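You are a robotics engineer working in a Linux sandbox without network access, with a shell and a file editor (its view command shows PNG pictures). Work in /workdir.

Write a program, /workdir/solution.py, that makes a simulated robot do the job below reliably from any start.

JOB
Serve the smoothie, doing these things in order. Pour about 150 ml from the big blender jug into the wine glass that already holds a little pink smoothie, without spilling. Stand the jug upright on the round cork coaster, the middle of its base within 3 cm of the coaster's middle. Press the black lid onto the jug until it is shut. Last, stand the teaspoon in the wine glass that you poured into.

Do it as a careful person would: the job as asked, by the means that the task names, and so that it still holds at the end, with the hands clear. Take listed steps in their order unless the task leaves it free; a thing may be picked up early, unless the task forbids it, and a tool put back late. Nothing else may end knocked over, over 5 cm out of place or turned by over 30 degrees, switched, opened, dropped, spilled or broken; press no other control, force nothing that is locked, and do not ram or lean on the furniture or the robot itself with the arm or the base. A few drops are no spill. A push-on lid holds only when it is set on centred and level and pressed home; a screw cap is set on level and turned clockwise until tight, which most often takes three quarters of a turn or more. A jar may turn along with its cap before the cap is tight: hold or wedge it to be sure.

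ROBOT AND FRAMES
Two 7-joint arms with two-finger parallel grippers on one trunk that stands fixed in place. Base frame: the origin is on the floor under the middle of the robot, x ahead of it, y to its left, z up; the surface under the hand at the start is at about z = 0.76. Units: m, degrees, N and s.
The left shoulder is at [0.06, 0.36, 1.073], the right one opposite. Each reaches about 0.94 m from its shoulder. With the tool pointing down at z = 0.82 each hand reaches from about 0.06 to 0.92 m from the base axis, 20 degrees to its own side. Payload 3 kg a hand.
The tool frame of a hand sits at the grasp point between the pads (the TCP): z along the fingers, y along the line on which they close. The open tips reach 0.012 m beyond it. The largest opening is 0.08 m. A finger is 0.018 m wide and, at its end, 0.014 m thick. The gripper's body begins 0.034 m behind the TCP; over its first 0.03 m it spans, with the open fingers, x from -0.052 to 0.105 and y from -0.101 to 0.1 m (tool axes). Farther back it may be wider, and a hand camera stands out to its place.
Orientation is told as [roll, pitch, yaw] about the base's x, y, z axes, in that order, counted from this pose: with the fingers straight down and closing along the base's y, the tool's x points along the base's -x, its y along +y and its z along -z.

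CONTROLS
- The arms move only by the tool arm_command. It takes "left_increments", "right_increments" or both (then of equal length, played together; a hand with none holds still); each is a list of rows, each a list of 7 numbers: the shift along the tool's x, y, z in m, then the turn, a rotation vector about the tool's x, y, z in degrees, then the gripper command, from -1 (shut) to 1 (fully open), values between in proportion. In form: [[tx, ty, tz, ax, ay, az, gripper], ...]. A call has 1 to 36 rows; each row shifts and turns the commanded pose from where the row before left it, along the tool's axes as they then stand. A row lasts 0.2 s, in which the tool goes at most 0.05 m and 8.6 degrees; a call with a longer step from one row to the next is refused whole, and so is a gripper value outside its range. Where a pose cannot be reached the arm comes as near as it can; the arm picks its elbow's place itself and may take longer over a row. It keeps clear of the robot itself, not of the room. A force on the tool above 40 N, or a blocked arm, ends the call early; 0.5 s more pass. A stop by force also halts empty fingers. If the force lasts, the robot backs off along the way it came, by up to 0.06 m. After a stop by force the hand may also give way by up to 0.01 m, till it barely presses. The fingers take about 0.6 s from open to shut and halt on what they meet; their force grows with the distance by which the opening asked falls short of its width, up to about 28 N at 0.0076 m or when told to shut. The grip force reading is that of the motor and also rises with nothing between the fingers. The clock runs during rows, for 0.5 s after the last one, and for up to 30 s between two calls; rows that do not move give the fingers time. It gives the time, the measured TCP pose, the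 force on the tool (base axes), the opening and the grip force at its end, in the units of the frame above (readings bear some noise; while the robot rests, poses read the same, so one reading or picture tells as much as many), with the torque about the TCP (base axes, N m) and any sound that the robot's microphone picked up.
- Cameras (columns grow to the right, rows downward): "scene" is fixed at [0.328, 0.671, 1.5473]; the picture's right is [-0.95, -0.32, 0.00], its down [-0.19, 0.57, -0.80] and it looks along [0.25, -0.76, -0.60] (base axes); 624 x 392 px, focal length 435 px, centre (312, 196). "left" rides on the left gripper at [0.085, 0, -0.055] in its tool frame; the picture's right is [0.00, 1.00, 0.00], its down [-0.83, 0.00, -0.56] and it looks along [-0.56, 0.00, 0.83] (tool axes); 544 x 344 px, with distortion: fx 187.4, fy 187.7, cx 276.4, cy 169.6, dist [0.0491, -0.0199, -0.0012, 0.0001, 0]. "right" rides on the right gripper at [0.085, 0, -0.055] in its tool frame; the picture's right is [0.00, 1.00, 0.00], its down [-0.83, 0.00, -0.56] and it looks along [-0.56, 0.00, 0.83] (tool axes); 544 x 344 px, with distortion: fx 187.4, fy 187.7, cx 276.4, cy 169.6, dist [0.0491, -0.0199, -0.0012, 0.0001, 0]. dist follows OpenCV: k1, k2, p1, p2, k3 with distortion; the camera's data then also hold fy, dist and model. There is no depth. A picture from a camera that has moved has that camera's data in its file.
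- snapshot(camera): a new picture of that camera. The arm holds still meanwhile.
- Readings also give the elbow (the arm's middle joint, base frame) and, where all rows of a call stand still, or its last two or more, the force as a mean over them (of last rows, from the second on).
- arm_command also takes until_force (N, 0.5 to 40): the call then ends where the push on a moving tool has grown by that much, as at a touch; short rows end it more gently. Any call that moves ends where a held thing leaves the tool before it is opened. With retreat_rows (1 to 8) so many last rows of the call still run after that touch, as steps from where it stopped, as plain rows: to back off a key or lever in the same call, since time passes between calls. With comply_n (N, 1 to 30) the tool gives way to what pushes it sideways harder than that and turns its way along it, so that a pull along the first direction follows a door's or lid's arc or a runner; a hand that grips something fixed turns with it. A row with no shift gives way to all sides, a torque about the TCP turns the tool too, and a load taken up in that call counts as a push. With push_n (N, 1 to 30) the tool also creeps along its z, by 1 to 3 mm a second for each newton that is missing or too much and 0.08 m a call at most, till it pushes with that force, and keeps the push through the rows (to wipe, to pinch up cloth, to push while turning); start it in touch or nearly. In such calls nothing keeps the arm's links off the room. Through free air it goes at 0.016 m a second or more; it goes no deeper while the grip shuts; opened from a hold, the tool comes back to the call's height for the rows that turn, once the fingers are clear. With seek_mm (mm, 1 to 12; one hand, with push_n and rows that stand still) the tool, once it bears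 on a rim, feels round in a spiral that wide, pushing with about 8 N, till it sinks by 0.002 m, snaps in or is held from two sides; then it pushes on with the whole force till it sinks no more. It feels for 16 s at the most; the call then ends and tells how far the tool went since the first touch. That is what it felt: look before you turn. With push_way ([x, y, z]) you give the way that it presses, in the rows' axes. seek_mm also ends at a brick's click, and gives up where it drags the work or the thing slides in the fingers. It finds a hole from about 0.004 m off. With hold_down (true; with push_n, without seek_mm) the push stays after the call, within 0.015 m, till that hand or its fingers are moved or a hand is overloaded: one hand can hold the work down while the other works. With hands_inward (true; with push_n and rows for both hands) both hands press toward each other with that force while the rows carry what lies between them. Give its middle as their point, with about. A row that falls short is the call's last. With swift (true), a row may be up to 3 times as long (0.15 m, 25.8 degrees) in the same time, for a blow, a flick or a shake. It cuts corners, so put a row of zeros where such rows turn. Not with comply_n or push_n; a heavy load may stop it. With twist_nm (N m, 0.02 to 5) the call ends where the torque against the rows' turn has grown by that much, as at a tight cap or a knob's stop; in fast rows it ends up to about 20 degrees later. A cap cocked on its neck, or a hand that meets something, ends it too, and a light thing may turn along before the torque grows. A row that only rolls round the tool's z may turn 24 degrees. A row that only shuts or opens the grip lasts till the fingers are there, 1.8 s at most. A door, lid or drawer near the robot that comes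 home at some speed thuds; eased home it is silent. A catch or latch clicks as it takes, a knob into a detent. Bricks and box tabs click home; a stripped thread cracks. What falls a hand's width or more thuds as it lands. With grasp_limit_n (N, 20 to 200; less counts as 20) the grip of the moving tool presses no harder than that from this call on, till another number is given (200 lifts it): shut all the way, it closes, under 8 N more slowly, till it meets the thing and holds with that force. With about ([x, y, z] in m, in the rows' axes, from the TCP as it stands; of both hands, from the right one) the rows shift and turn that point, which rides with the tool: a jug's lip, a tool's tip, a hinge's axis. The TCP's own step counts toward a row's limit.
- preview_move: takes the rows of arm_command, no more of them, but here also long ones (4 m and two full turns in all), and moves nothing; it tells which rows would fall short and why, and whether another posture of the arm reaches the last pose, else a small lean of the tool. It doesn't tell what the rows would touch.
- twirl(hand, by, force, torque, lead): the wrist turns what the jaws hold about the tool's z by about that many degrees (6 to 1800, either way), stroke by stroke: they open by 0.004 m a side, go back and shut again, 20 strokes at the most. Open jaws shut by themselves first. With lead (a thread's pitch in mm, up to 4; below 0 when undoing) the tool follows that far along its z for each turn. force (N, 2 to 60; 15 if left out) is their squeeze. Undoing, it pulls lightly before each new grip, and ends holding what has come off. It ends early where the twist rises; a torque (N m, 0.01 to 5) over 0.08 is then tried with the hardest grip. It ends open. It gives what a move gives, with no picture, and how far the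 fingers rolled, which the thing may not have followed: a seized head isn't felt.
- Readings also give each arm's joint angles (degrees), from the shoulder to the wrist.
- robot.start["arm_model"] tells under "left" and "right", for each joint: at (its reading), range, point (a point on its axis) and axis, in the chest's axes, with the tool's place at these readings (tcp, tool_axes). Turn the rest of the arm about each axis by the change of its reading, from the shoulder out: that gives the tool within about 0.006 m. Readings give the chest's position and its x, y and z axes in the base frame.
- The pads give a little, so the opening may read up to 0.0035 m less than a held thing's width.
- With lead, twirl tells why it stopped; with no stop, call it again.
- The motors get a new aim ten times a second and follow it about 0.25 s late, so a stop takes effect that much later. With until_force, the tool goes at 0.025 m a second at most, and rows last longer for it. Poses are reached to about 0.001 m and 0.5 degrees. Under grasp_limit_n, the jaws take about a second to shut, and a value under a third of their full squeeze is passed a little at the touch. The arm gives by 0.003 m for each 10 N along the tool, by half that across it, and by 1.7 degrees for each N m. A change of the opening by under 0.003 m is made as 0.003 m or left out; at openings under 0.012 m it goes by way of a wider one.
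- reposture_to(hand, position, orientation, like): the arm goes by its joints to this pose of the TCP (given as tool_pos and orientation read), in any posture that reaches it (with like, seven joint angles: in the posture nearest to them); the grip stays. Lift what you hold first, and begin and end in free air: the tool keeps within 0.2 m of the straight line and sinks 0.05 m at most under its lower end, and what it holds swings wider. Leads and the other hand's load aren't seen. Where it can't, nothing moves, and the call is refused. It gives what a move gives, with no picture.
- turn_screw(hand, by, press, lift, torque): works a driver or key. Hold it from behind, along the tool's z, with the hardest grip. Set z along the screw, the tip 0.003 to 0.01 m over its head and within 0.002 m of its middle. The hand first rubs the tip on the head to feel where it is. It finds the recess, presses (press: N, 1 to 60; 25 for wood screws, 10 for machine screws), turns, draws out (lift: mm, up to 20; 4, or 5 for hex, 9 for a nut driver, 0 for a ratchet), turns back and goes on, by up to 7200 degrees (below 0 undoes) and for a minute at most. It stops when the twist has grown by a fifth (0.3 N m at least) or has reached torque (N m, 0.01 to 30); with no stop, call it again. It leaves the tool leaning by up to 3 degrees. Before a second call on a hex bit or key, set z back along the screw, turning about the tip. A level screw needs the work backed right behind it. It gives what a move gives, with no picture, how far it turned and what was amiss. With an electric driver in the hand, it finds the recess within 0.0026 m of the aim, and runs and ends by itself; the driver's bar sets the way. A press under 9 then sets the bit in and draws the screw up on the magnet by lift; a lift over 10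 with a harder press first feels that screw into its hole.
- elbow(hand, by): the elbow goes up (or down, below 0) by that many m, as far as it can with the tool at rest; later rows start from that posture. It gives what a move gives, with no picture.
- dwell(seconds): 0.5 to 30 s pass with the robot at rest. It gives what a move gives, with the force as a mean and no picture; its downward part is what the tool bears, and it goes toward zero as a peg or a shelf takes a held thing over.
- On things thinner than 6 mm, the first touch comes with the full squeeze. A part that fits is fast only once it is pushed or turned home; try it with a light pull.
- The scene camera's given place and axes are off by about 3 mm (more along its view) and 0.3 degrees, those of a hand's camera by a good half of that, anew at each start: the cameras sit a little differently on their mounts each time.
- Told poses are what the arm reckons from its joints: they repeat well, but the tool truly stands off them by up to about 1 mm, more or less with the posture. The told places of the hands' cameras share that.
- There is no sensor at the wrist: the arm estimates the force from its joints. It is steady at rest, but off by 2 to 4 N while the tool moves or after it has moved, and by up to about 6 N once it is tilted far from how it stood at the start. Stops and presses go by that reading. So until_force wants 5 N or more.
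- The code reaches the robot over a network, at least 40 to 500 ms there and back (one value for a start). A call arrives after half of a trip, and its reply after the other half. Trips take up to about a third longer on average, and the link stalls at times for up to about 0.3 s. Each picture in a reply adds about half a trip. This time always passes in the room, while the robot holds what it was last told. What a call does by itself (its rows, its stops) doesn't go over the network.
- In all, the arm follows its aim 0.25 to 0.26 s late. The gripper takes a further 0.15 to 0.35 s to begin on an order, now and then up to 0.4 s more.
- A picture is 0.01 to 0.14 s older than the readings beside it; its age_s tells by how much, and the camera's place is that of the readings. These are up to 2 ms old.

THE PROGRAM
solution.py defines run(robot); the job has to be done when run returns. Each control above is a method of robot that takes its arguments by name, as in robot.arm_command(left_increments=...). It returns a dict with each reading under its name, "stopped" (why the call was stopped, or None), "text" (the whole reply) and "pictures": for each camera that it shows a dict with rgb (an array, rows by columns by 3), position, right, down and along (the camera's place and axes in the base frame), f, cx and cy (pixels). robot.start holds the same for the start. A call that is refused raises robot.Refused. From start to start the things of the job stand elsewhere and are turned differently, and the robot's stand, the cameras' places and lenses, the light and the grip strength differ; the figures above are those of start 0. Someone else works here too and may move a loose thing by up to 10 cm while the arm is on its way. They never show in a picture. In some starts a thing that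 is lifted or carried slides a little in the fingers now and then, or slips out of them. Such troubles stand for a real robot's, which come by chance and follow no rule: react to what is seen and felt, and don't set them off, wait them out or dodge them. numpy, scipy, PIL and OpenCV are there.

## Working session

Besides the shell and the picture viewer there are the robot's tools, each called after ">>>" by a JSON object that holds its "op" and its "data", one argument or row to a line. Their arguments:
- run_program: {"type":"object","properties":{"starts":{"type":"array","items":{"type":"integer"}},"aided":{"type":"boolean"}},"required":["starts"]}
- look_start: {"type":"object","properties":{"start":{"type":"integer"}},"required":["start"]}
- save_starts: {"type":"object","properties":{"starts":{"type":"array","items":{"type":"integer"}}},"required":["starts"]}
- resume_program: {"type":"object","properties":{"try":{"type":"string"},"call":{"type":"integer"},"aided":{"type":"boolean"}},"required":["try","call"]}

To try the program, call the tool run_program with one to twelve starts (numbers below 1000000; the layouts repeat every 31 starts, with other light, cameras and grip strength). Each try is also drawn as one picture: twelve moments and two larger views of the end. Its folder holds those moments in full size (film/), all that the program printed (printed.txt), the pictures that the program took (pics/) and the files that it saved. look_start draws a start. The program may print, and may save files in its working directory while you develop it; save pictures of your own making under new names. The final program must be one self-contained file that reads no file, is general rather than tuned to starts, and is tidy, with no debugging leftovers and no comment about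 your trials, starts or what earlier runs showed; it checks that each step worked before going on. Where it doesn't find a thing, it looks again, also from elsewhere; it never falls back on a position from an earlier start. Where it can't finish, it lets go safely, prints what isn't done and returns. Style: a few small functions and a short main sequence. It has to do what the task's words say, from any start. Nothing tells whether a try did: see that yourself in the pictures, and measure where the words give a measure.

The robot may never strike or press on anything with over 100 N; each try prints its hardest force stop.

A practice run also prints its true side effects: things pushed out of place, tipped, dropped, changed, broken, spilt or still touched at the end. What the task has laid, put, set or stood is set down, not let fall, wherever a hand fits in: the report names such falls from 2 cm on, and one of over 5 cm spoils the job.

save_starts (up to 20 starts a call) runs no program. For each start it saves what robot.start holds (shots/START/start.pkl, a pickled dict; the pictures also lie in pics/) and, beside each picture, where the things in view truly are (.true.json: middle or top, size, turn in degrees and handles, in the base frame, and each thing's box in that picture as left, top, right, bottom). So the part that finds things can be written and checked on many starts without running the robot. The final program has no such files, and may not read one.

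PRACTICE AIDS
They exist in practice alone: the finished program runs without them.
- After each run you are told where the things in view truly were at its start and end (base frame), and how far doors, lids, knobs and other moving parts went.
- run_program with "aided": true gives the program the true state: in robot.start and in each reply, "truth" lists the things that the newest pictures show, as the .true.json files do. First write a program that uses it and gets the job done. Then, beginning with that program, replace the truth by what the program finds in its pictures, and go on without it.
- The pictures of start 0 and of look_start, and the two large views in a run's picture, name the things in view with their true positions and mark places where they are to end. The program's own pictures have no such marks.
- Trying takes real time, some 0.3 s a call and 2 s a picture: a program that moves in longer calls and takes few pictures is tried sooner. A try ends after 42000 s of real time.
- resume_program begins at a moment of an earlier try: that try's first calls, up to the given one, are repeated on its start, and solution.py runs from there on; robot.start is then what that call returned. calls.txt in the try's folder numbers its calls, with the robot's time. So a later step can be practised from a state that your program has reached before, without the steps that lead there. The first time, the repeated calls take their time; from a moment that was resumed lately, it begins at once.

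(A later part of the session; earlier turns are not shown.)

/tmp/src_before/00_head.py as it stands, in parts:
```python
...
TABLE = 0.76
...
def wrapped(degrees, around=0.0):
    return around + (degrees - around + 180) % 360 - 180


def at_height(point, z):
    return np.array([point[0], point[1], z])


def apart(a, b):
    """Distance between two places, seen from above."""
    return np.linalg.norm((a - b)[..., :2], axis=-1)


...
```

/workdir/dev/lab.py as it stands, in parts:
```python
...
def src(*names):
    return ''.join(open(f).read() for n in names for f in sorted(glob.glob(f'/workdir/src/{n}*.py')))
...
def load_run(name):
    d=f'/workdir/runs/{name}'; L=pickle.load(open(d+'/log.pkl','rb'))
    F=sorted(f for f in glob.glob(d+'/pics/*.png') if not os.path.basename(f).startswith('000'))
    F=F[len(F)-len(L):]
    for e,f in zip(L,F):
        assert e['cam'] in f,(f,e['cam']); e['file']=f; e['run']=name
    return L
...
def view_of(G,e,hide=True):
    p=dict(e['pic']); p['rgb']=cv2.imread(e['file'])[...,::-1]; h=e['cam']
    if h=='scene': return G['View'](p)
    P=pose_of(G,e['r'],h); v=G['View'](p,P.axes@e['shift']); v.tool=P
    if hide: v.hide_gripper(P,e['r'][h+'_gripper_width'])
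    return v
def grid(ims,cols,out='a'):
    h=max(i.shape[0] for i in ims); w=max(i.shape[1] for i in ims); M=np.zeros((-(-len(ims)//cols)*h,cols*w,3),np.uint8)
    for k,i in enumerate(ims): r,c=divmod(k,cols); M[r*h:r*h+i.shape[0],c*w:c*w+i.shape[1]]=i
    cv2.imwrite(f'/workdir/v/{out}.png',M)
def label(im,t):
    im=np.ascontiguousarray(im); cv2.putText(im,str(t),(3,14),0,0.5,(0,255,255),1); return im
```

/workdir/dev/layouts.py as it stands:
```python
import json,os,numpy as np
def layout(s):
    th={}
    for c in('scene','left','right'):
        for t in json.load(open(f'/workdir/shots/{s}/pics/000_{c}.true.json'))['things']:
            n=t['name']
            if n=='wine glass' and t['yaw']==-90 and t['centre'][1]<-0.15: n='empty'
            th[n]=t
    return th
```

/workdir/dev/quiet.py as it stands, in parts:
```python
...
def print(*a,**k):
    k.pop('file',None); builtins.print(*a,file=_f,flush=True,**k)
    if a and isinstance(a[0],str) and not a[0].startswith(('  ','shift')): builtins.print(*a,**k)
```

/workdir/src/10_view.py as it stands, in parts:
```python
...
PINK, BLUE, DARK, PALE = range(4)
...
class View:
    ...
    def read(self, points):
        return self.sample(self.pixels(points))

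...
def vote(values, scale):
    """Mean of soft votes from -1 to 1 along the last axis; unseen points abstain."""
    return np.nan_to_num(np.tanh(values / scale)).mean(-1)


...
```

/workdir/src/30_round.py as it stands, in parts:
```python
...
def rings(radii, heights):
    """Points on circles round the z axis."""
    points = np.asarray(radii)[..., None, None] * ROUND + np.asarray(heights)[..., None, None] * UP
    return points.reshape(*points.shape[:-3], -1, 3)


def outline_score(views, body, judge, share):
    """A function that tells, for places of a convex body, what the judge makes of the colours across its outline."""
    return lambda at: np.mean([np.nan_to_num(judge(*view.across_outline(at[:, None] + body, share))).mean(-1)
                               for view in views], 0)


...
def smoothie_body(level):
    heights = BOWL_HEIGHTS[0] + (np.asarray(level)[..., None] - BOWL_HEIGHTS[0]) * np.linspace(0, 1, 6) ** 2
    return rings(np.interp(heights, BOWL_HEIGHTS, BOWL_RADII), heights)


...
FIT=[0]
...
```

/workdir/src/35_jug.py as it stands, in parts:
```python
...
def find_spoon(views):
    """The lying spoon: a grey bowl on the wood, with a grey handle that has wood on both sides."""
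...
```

>>> {"op": "run_program", "data": {
  "starts": [6,10,15,4,13,27,2,0],
  "aided": true
}}

```text
start 6: the program ran to its end; ended at 9 s after 7 calls; force stops 0; side effects: none; picture: runs/030_start6/film.png
truly, at the start (base frame, m): blender jug middle [0.553, -0.198, 0.873], turned 90.0 degrees; wine glass middle [0.733, 0.152, 0.86], turned 22.0 degrees; coaster middle [0.429, 0.062, 0.763], turned -70.0 degrees; teaspoon middle [0.562, -0.4, 0.767], turned -107.0 degrees; wine glass middle [0.675, -0.295, 0.86], turned -90.0 degrees
truly, at the end (base frame, m): blender jug middle [0.553, -0.198, 0.873], turned 90.0 degrees; wine glass middle [0.733, 0.152, 0.86], turned 22.0 degrees; coaster middle [0.429, 0.062, 0.763], turned -70.0 degrees; teaspoon middle [0.562, -0.4, 0.767], turned -107.0 degrees; wine glass middle [0.675, -0.295, 0.86], turned -90.0 degrees; tall glass middle [0.67, -0.395, 0.835], turned -90.0 degrees; strawberry middle [0.673, -0.526, 0.781], turned -70.0 degrees; strawberry middle [0.673, -0.572, 0.782], turned 40.0 degrees; strawberry middle [0.722, -0.532, 0.779], turned 162.0 degrees; strawberry plate middle [0.695, -0.55, 0.77], turned -90.0 degrees; strawberry middle [0.718, -0.575, 0.781], turned -140.0 degrees; blender speed dial middle [0.769, -0.641, 0.826], turned to 0.0 degrees (shut 0.0, open 90.0); shot glass of chia seeds middle [0.728, -0.158, 0.798], turned -90.0 degrees; blender pulse button middle [0.776, -0.685, 0.826], slid to -0.0 (shut 0.0, open 0.003); dish of goji berries middle [0.865, -0.22, 0.797], turned -90.0 degrees; shot glass of hemp seeds middle [0.828, -0.166, 0.798], turned -90.0 degrees
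truly, parts that move: blender speed dial turns from 0 (shut) to 90 (open) degrees: 0 at the start, 0 to 0 on the way, 0 at the end; blender pulse button slides from 0 (shut) to 3 (open) mm: -0 at the start, -0 to -0 on the way, -0 at the end

start 10: the program ran to its end; ended at 8 s after 7 calls; force stops 0; side effects: none; picture: runs/030_start10/film.png
truly, at the start (base frame, m): blender jug middle [0.55, -0.238, 0.873], turned 90.0 degrees; wine glass middle [0.779, -0.006, 0.86], turned -31.0 degrees; coaster middle [0.493, 0.086, 0.763], turned -75.0 degrees; teaspoon middle [0.598, -0.429, 0.767], turned -83.0 degrees; wine glass middle [0.725, -0.295, 0.86], turned -90.0 degrees
truly, at the end (base frame, m): blender jug middle [0.55, -0.238, 0.873], turned 90.0 degrees; wine glass middle [0.779, -0.006, 0.86], turned -31.0 degrees; coaster middle [0.493, 0.086, 0.763], turned -75.0 degrees; teaspoon middle [0.598, -0.429, 0.767], turned -83.0 degrees; wine glass middle [0.725, -0.295, 0.86], turned -90.0 degrees; tall glass middle [0.72, -0.395, 0.835], turned -90.0 degrees; strawberry middle [0.723, -0.526, 0.781], turned -70.0 degrees; strawberry middle [0.723, -0.572, 0.782], turned 40.0 degrees; strawberry middle [0.772, -0.532, 0.779], turned 162.0 degrees; strawberry plate middle [0.745, -0.55, 0.77], turned -90.0 degrees; strawberry middle [0.768, -0.575, 0.781], turned -140.0 degrees; blender speed dial middle [0.819, -0.641, 0.826], turned to 0.0 degrees (shut 0.0, open 90.0); shot glass of chia seeds middle [0.778, -0.158, 0.798], turned -90.0 degrees
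truly, parts that move: blender speed dial turns from 0 (shut) to 90 (open) degrees: 0 at the start, 0 to 0 on the way, 0 at the end

start 15: the program ran to its end; ended at 10 s after 7 calls; force stops 0; side effects: none; picture: runs/030_start15/film.png
truly, at the start (base frame, m): blender jug middle [0.4, -0.192, 0.873], turned 90.0 degrees; wine glass middle [0.741, -0.013, 0.86], turned -57.0 degrees; coaster middle [0.61, 0.057, 0.763], turned 98.0 degrees; teaspoon middle [0.55, -0.383, 0.767], turned -56.0 degrees; wine glass middle [0.675, -0.295, 0.86], turned -90.0 degrees; tall glass middle [0.67, -0.395, 0.835], turned -90.0 degrees
truly, at the end (base frame, m): blender jug middle [0.4, -0.192, 0.873], turned 90.0 degrees; wine glass middle [0.741, -0.013, 0.86], turned -57.0 degrees; coaster middle [0.61, 0.057, 0.763], turned 98.0 degrees; teaspoon middle [0.55, -0.383, 0.767], turned -56.0 degrees; wine glass middle [0.675, -0.295, 0.86], turned -90.0 degrees; tall glass middle [0.67, -0.395, 0.835], turned -90.0 degrees; strawberry middle [0.673, -0.526, 0.781], turned -70.0 degrees; strawberry middle [0.673, -0.572, 0.782], turned 40.0 degrees; strawberry middle [0.722, -0.532, 0.779], turned 162.0 degrees; strawberry plate middle [0.695, -0.55, 0.77], turned -90.0 degrees; strawberry middle [0.718, -0.575, 0.781], turned -140.0 degrees; shot glass of chia seeds middle [0.729, -0.158, 0.798], turned -90.0 degrees; blender speed dial middle [0.769, -0.641, 0.826], turned to 0.0 degrees (shut 0.0, open 90.0); dish of goji berries middle [0.865, -0.22, 0.797], turned -90.0 degrees; shot glass of hemp seeds middle [0.828, -0.166, 0.798], turned -90.0 degrees
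truly, parts that move: blender speed dial turns from 0 (shut) to 90 (open) degrees: 0 at the start, 0 to 0 on the way, 0 at the end

start 4: the program ran to its end; ended at 9 s after 7 calls; force stops 0; side effects: none; picture: runs/030_start4/film.png
truly, at the start (base frame, m): blender jug middle [0.57, -0.081, 0.873], turned 90.0 degrees; wine glass middle [0.666, 0.247, 0.86], turned 45.0 degrees; coaster middle [0.4, 0.003, 0.763], turned 173.0 degrees; teaspoon middle [0.549, -0.256, 0.767], turned 151.0 degrees; wine glass middle [0.675, -0.245, 0.86], turned -90.0 degrees; tall glass middle [0.67, -0.345, 0.835], turned -90.0 degrees; shot glass of chia seeds middle [0.729, -0.108, 0.798], turned -90.0 degrees; paper straw middle [0.745, 0.435, 0.868], turned 145.0 degrees; paper straw middle [0.772, 0.386, 0.868], turned -84.0 degrees; paper straw middle [0.752, 0.441, 0.868], turned 134.0 degrees; paper straw middle [0.785, 0.39, 0.868], turned -50.0 degrees
truly, at the end (base frame, m): blender jug middle [0.57, -0.081, 0.873], turned 90.0 degrees; wine glass middle [0.666, 0.247, 0.86], turned 45.0 degrees; coaster middle [0.4, 0.003, 0.763], turned 173.0 degrees; teaspoon middle [0.549, -0.256, 0.767], turned 151.0 degrees; wine glass middle [0.675, -0.245, 0.86], turned -90.0 degrees; tall glass middle [0.67, -0.345, 0.835], turned -90.0 degrees; shot glass of chia seeds middle [0.729, -0.108, 0.798], turned -90.0 degrees; strawberry middle [0.673, -0.476, 0.781], turned -70.0 degrees; strawberry middle [0.722, -0.482, 0.779], turned 162.0 degrees; strawberry middle [0.673, -0.522, 0.782], turned 40.0 degrees; strawberry plate middle [0.695, -0.5, 0.77], turned -90.0 degrees; shot glass of sesame seeds middle [0.791, -0.063, 0.798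], turned -90.0 degrees; shot glass of hemp seeds middle [0.828, -0.116, 0.798], turned -90.0 degrees; dish of goji berries middle [0.865, -0.17, 0.797], turned -90.0 degrees; strawberry middle [0.718, -0.525, 0.781], turned -140.0 degrees; paper straw middle [0.745, 0.435, 0.868], turned 145.0 degrees

start 13: the program ran to its end; ended at 8 s after 7 calls; force stops 0; side effects: none; picture: runs/030_start13/film.png
truly, at the start (base frame, m): blender jug middle [0.654, -0.075, 0.873], turned 90.0 degrees; wine glass middle [0.678, 0.196, 0.86], turned 160.0 degrees; coaster middle [0.503, 0.122, 0.763], turned 140.0 degrees; teaspoon middle [0.568, -0.317, 0.767], turned -93.0 degrees; wine glass middle [0.725, -0.245, 0.86], turned -90.0 degrees
truly, at the end (base frame, m): blender jug middle [0.654, -0.075, 0.873], turned 90.0 degrees; wine glass middle [0.678, 0.196, 0.86], turned 160.0 degrees; coaster middle [0.503, 0.122, 0.763], turned 140.0 degrees; teaspoon middle [0.568, -0.317, 0.767], turned -93.0 degrees; wine glass middle [0.725, -0.245, 0.86], turned -90.0 degrees; tall glass middle [0.72, -0.345, 0.835], turned -90.0 degrees; strawberry middle [0.723, -0.476, 0.781], turned -70.0 degrees; strawberry middle [0.723, -0.522, 0.782], turned 40.0 degrees; strawberry middle [0.772, -0.482, 0.779], turned 162.0 degrees; strawberry plate middle [0.745, -0.5, 0.77], turned -90.0 degrees; shot glass of chia seeds middle [0.778, -0.108, 0.798], turned -90.0 degrees; strawberry middle [0.768, -0.525, 0.781], turned -140.0 degrees; blender speed dial middle [0.819, -0.591, 0.826], turned to 0.0 degrees (shut 0.0, open 90.0)
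truly, parts that move: blender speed dial turns from 0 (shut) to 90 (open) degrees: 0 at the start, 0 to 0 on the way, 0 at the end

start 27: the program ran to its end; ended at 8 s after 7 calls; force stops 0; side effects: none; picture: runs/030_start27/film.png
truly, at the start (base frame, m): blender jug middle [0.468, -0.142, 0.873], turned 90.0 degrees; wine glass middle [0.673, -0.028, 0.86], turned -103.0 degrees; coaster middle [0.583, 0.118, 0.763], turned -169.0 degrees; teaspoon middle [0.565, -0.347, 0.767], turned -15.0 degrees; wine glass middle [0.725, -0.245, 0.86], turned -90.0 degrees
truly, at the end (base frame, m): blender jug middle [0.468, -0.142, 0.873], turned 90.0 degrees; wine glass middle [0.673, -0.028, 0.86], turned -103.0 degrees; coaster middle [0.583, 0.118, 0.763], turned -169.0 degrees; teaspoon middle [0.565, -0.347, 0.767], turned -15.0 degrees; wine glass middle [0.725, -0.245, 0.86], turned -90.0 degrees; tall glass middle [0.72, -0.345, 0.835], turned -90.0 degrees; strawberry middle [0.723, -0.476, 0.781], turned -70.0 degrees; strawberry middle [0.723, -0.522, 0.782], turned 40.0 degrees; strawberry middle [0.772, -0.482, 0.779], turned 162.0 degrees; strawberry plate middle [0.745, -0.5, 0.77], turned -90.0 degrees; strawberry middle [0.768, -0.525, 0.781], turned -140.0 degrees; shot glass of chia seeds middle [0.778, -0.108, 0.798], turned -90.0 degrees; blender speed dial middle [0.819, -0.591, 0.826], turned to 0.0 degrees (shut 0.0, open 90.0)
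truly, parts that move: blender speed dial turns from 0 (shut) to 90 (open) degrees: 0 at the start, 0 to 0 on the way, 0 at the end

start 2: the program ran to its end; ended at 8 s after 7 calls; force stops 0; side effects: none; picture: runs/030_start2/film.png
truly, at the start (base frame, m): blender jug middle [0.646, -0.046, 0.873], turned 90.0 degrees; wine glass middle [0.937, -0.017, 0.86], turned -133.0 degrees; coaster middle [0.464, -0.001, 0.763], turned 15.0 degrees; teaspoon middle [0.498, -0.152, 0.767], turned 109.0 degrees; wine glass middle [0.725, -0.245, 0.86], turned -90.0 degrees
truly, at the end (base frame, m): blender jug middle [0.646, -0.046, 0.873], turned 90.0 degrees; wine glass middle [0.937, -0.017, 0.86], turned -133.0 degrees; coaster middle [0.464, -0.001, 0.763], turned 15.0 degrees; teaspoon middle [0.498, -0.152, 0.767], turned 109.0 degrees; wine glass middle [0.725, -0.245, 0.86], turned -90.0 degrees; tall glass middle [0.72, -0.345, 0.835], turned -90.0 degrees; shot glass of chia seeds middle [0.778, -0.108, 0.798], turned -90.0 degrees; shot glass of sesame seeds middle [0.841, -0.063, 0.798], turned -90.0 degrees

start 0: the program ran to its end; ended at 7 s after 7 calls; force stops 0; side effects: none; picture: runs/030_start0/film.png
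truly, at the start (base frame, m): blender jug middle [0.57, -0.131, 0.873], turned 90.0 degrees; wine glass middle [0.845, 0.037, 0.86], turned 122.0 degrees; coaster middle [0.566, 0.064, 0.763], turned -50.0 degrees; teaspoon middle [0.408, -0.171, 0.767], turned 164.0 degrees; wine glass middle [0.675, -0.295, 0.86], turned -90.0 degrees
truly, at the end (base frame, m): blender jug middle [0.57, -0.131, 0.873], turned 90.0 degrees; wine glass middle [0.845, 0.037, 0.86], turned 122.0 degrees; coaster middle [0.566, 0.064, 0.763], turned -50.0 degrees; teaspoon middle [0.408, -0.171, 0.767], turned 164.0 degrees; wine glass middle [0.675, -0.295, 0.86], turned -90.0 degrees; shot glass of chia seeds middle [0.728, -0.158, 0.798], turned -90.0 degrees; tall glass middle [0.67, -0.395, 0.835], turned -90.0 degrees
```

```bash
cd /workdir/dev && cat > p9.py <<'E'
from lab import *
G={}; exec(src('00','10','20','30','35','40'),G); globals().update({k:v for k,v in G.items() if not k.startswith('__')})
ims=[]
for s in (6,10,15):
    for e in load_run('030_start%d'%s)[1:]:
        ims.append(label(cv2.imread(e['file']),s))
grid(ims,3)
E
python3 p9.py
```

```text
(no output)
```

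View /workdir/v/a.png

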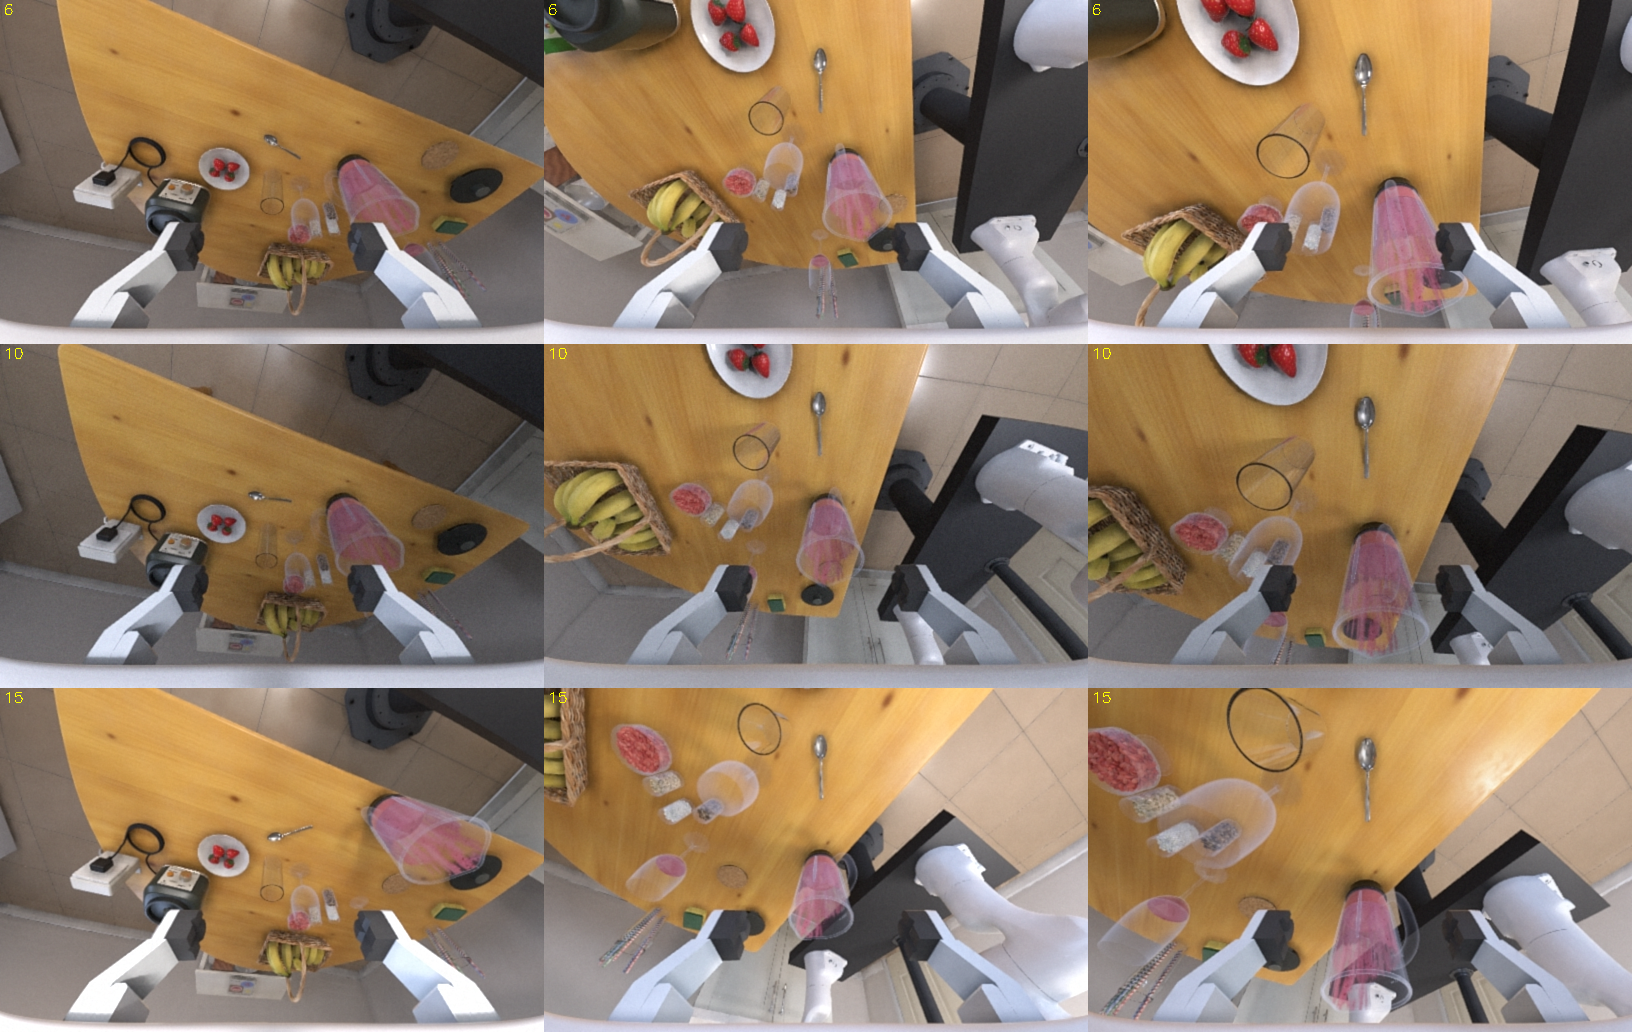

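```bash
cd /workdir/dev && cat > p10.py <<'E'
from lab import *
import time
G={}; exec(src('00','10','20','30','35','40'),G); globals().update({k:v for k,v in G.items() if not k.startswith('__')})
def find_glassware(view, place):
    places = place + np.mgrid[-0.17:0.17:0.004, -0.17:0.17:0.004, 0:0:1j].reshape(3, -1).T
    rim, inside, outside = (view.read(places[:, None] + rings([radius], [0.15]))[..., DARK] for radius in (0.031, 0.024, 0.038))
    fits = [vote(rim - np.maximum(inside, outside), 0.03), outline_score([view], smoothie_body(0.2), lambda i,o: np.tanh((i-o)[...,BLUE]/0.05), 0.12)(places)]
    return [(places[fit.argmax()],fit.max()) for fit in fits]
for s in (6,10,15,4,13,27,2,0):
    L=layout(s); R=load_run('030_start%d'%s); sp=at_height(L['teaspoon']['centre'],TABLE)
    T={}
    for e in R:
        for t in e['pic']['truth']:
            if t['name']=='tall glass': T[0]=np.array(t['centre'])
            if t['name']=='wine glass' and t['yaw']==-90: T[1]=np.array(t['centre'])
    for e in R[1:]:
        v=view_of(G,e); t0=time.time(); F=find_glassware(v,sp); t1=time.time()-t0
        S=find_spoon([v]); 
        print(s,e['n'],[ '%.2f err %3.0f (dist %3.0f)'%(f,1000*apart(p,T[k]),1000*apart(sp,T[k])) for k,(p,f) in enumerate(F)],'%.1fs'%t1,'spoon fit %.2f'%FIT[0],((S.at-sp)[:2]*1000).round(1),round(wrapped(S.heading-L['teaspoon']['yaw']-180),1))
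E
OMP_NUM_THREADS=1 python3 p10.py
```

```text
6 3 ['0.55 err   2 (dist 108)', '0.84 err   1 (dist 154)'] 0.7s spoon fit 0.65 [ 0.9 -0.3] 4.2
6 5 ['0.83 err   2 (dist 108)', '0.64 err   4 (dist 154)'] 0.3s spoon fit 0.82 [-0.3  0.2] 1.3
6 7 ['0.75 err   2 (dist 108)', '0.74 err   4 (dist 154)'] 0.3s spoon fit 0.85 [-0.4 -0.3] 0.9
10 3 ['0.41 err   0 (dist 127)', '0.82 err   6 (dist 185)'] 0.5s spoon fit 0.51 [ 0.1 -0.7] 4.8
10 5 ['0.90 err   0 (dist 127)', '0.80 err   4 (dist 185)'] 0.3s spoon fit 0.72 [ 0.6 -1.7] 1.1
10 7 ['0.94 err   0 (dist 127)', '0.70 err   8 (dist 185)'] 0.2s spoon fit 0.76 [ 0.3 -0.1] 0.9
15 3 ['0.49 err   3 (dist 121)', '0.85 err   4 (dist 153)'] 0.4s spoon fit 0.73 [0.8 0.2] 5.5
15 5 ['0.84 err   3 (dist 121)', '0.94 err   2 (dist 153)'] 0.2s spoon fit 0.81 [-0.5 -0.9] 0.8
15 7 ['0.58 err   3 (dist 121)', '0.77 err   2 (dist 153)'] 0.2s spoon fit 0.85 [-0.5  0. ] 1.0
4 3 ['0.65 err   1 (dist 150)', '0.89 err   1 (dist 126)'] 0.2s spoon fit 0.67 [0.6 1.2] -5.4
4 5 ['0.62 err   1 (dist 150)', '0.94 err   1 (dist 126)'] 0.4s spoon fit 0.84 [-0.1  0.2] -0.8
4 7 ['0.73 err   1 (dist 150)', '0.59 err   4 (dist 126)'] 0.2s spoon fit 0.86 [0.1 0.3] -0.8
13 3 ['0.34 err   3 (dist 155)', '0.88 err   4 (dist 173)'] 0.2s spoon fit 0.56 [-2.2  0.7] 4.1
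13 5 ['0.91 err   3 (dist 155)', '0.69 err 327 (dist 173)'] 0.2s spoon fit 0.73 [-2.3 -0.8] 0.3
13 7 ['0.81 err   3 (dist 155)', '0.77 err   7 (dist 173)'] 0.4s spoon fit 0.75 [-2.2 -0.3] 0.7
27 3 ['0.41 err   1 (dist 155)', '0.90 err   4 (dist 190)'] 0.2s spoon fit 0.71 [ 4.8 -0.9] 4.8
27 5 ['0.24 err 254 (dist 155)', '0.47 err   6 (dist 190)'] 0.2s spoon fit 0.75 [ 0.6 -0.8] 1.1
27 7 ['0.19 err 227 (dist 155)', '0.49 err 209 (dist 190)'] 0.2s spoon fit 0.76 [ 0.3 -0.9] 1.2
2 3 ['0.29 err 255 (dist 294)', '0.46 err 376 (dist 245)'] 0.4s spoon fit 0.65 [-0.5  6.7] -4.3
2 5 ['0.23 err 474 (dist 294)', '0.47 err 242 (dist 245)'] 0.2s spoon fit 0.80 [0.2 2. ] -0.0
2 7 ['0.20 err 403 (dist 294)', '0.48 err 129 (dist 245)'] 0.2s spoon fit 0.83 [0.5 0.6] -0.1
0 3 ['0.25 err 251 (dist 345)', '0.56 err 382 (dist 294)'] 0.3s spoon fit 0.47 [1.  4.2] -4.8
0 5 ['0.09 err 423 (dist 345)', '0.59 err 243 (dist 294)'] 0.2s spoon fit 0.60 [1.3 1. ] -0.3
0 7 ['0.38 err 424 (dist 345)', '0.50 err 366 (dist 294)'] 0.2s spoon fit 0.61 [1.7 0.7] -0.2
```

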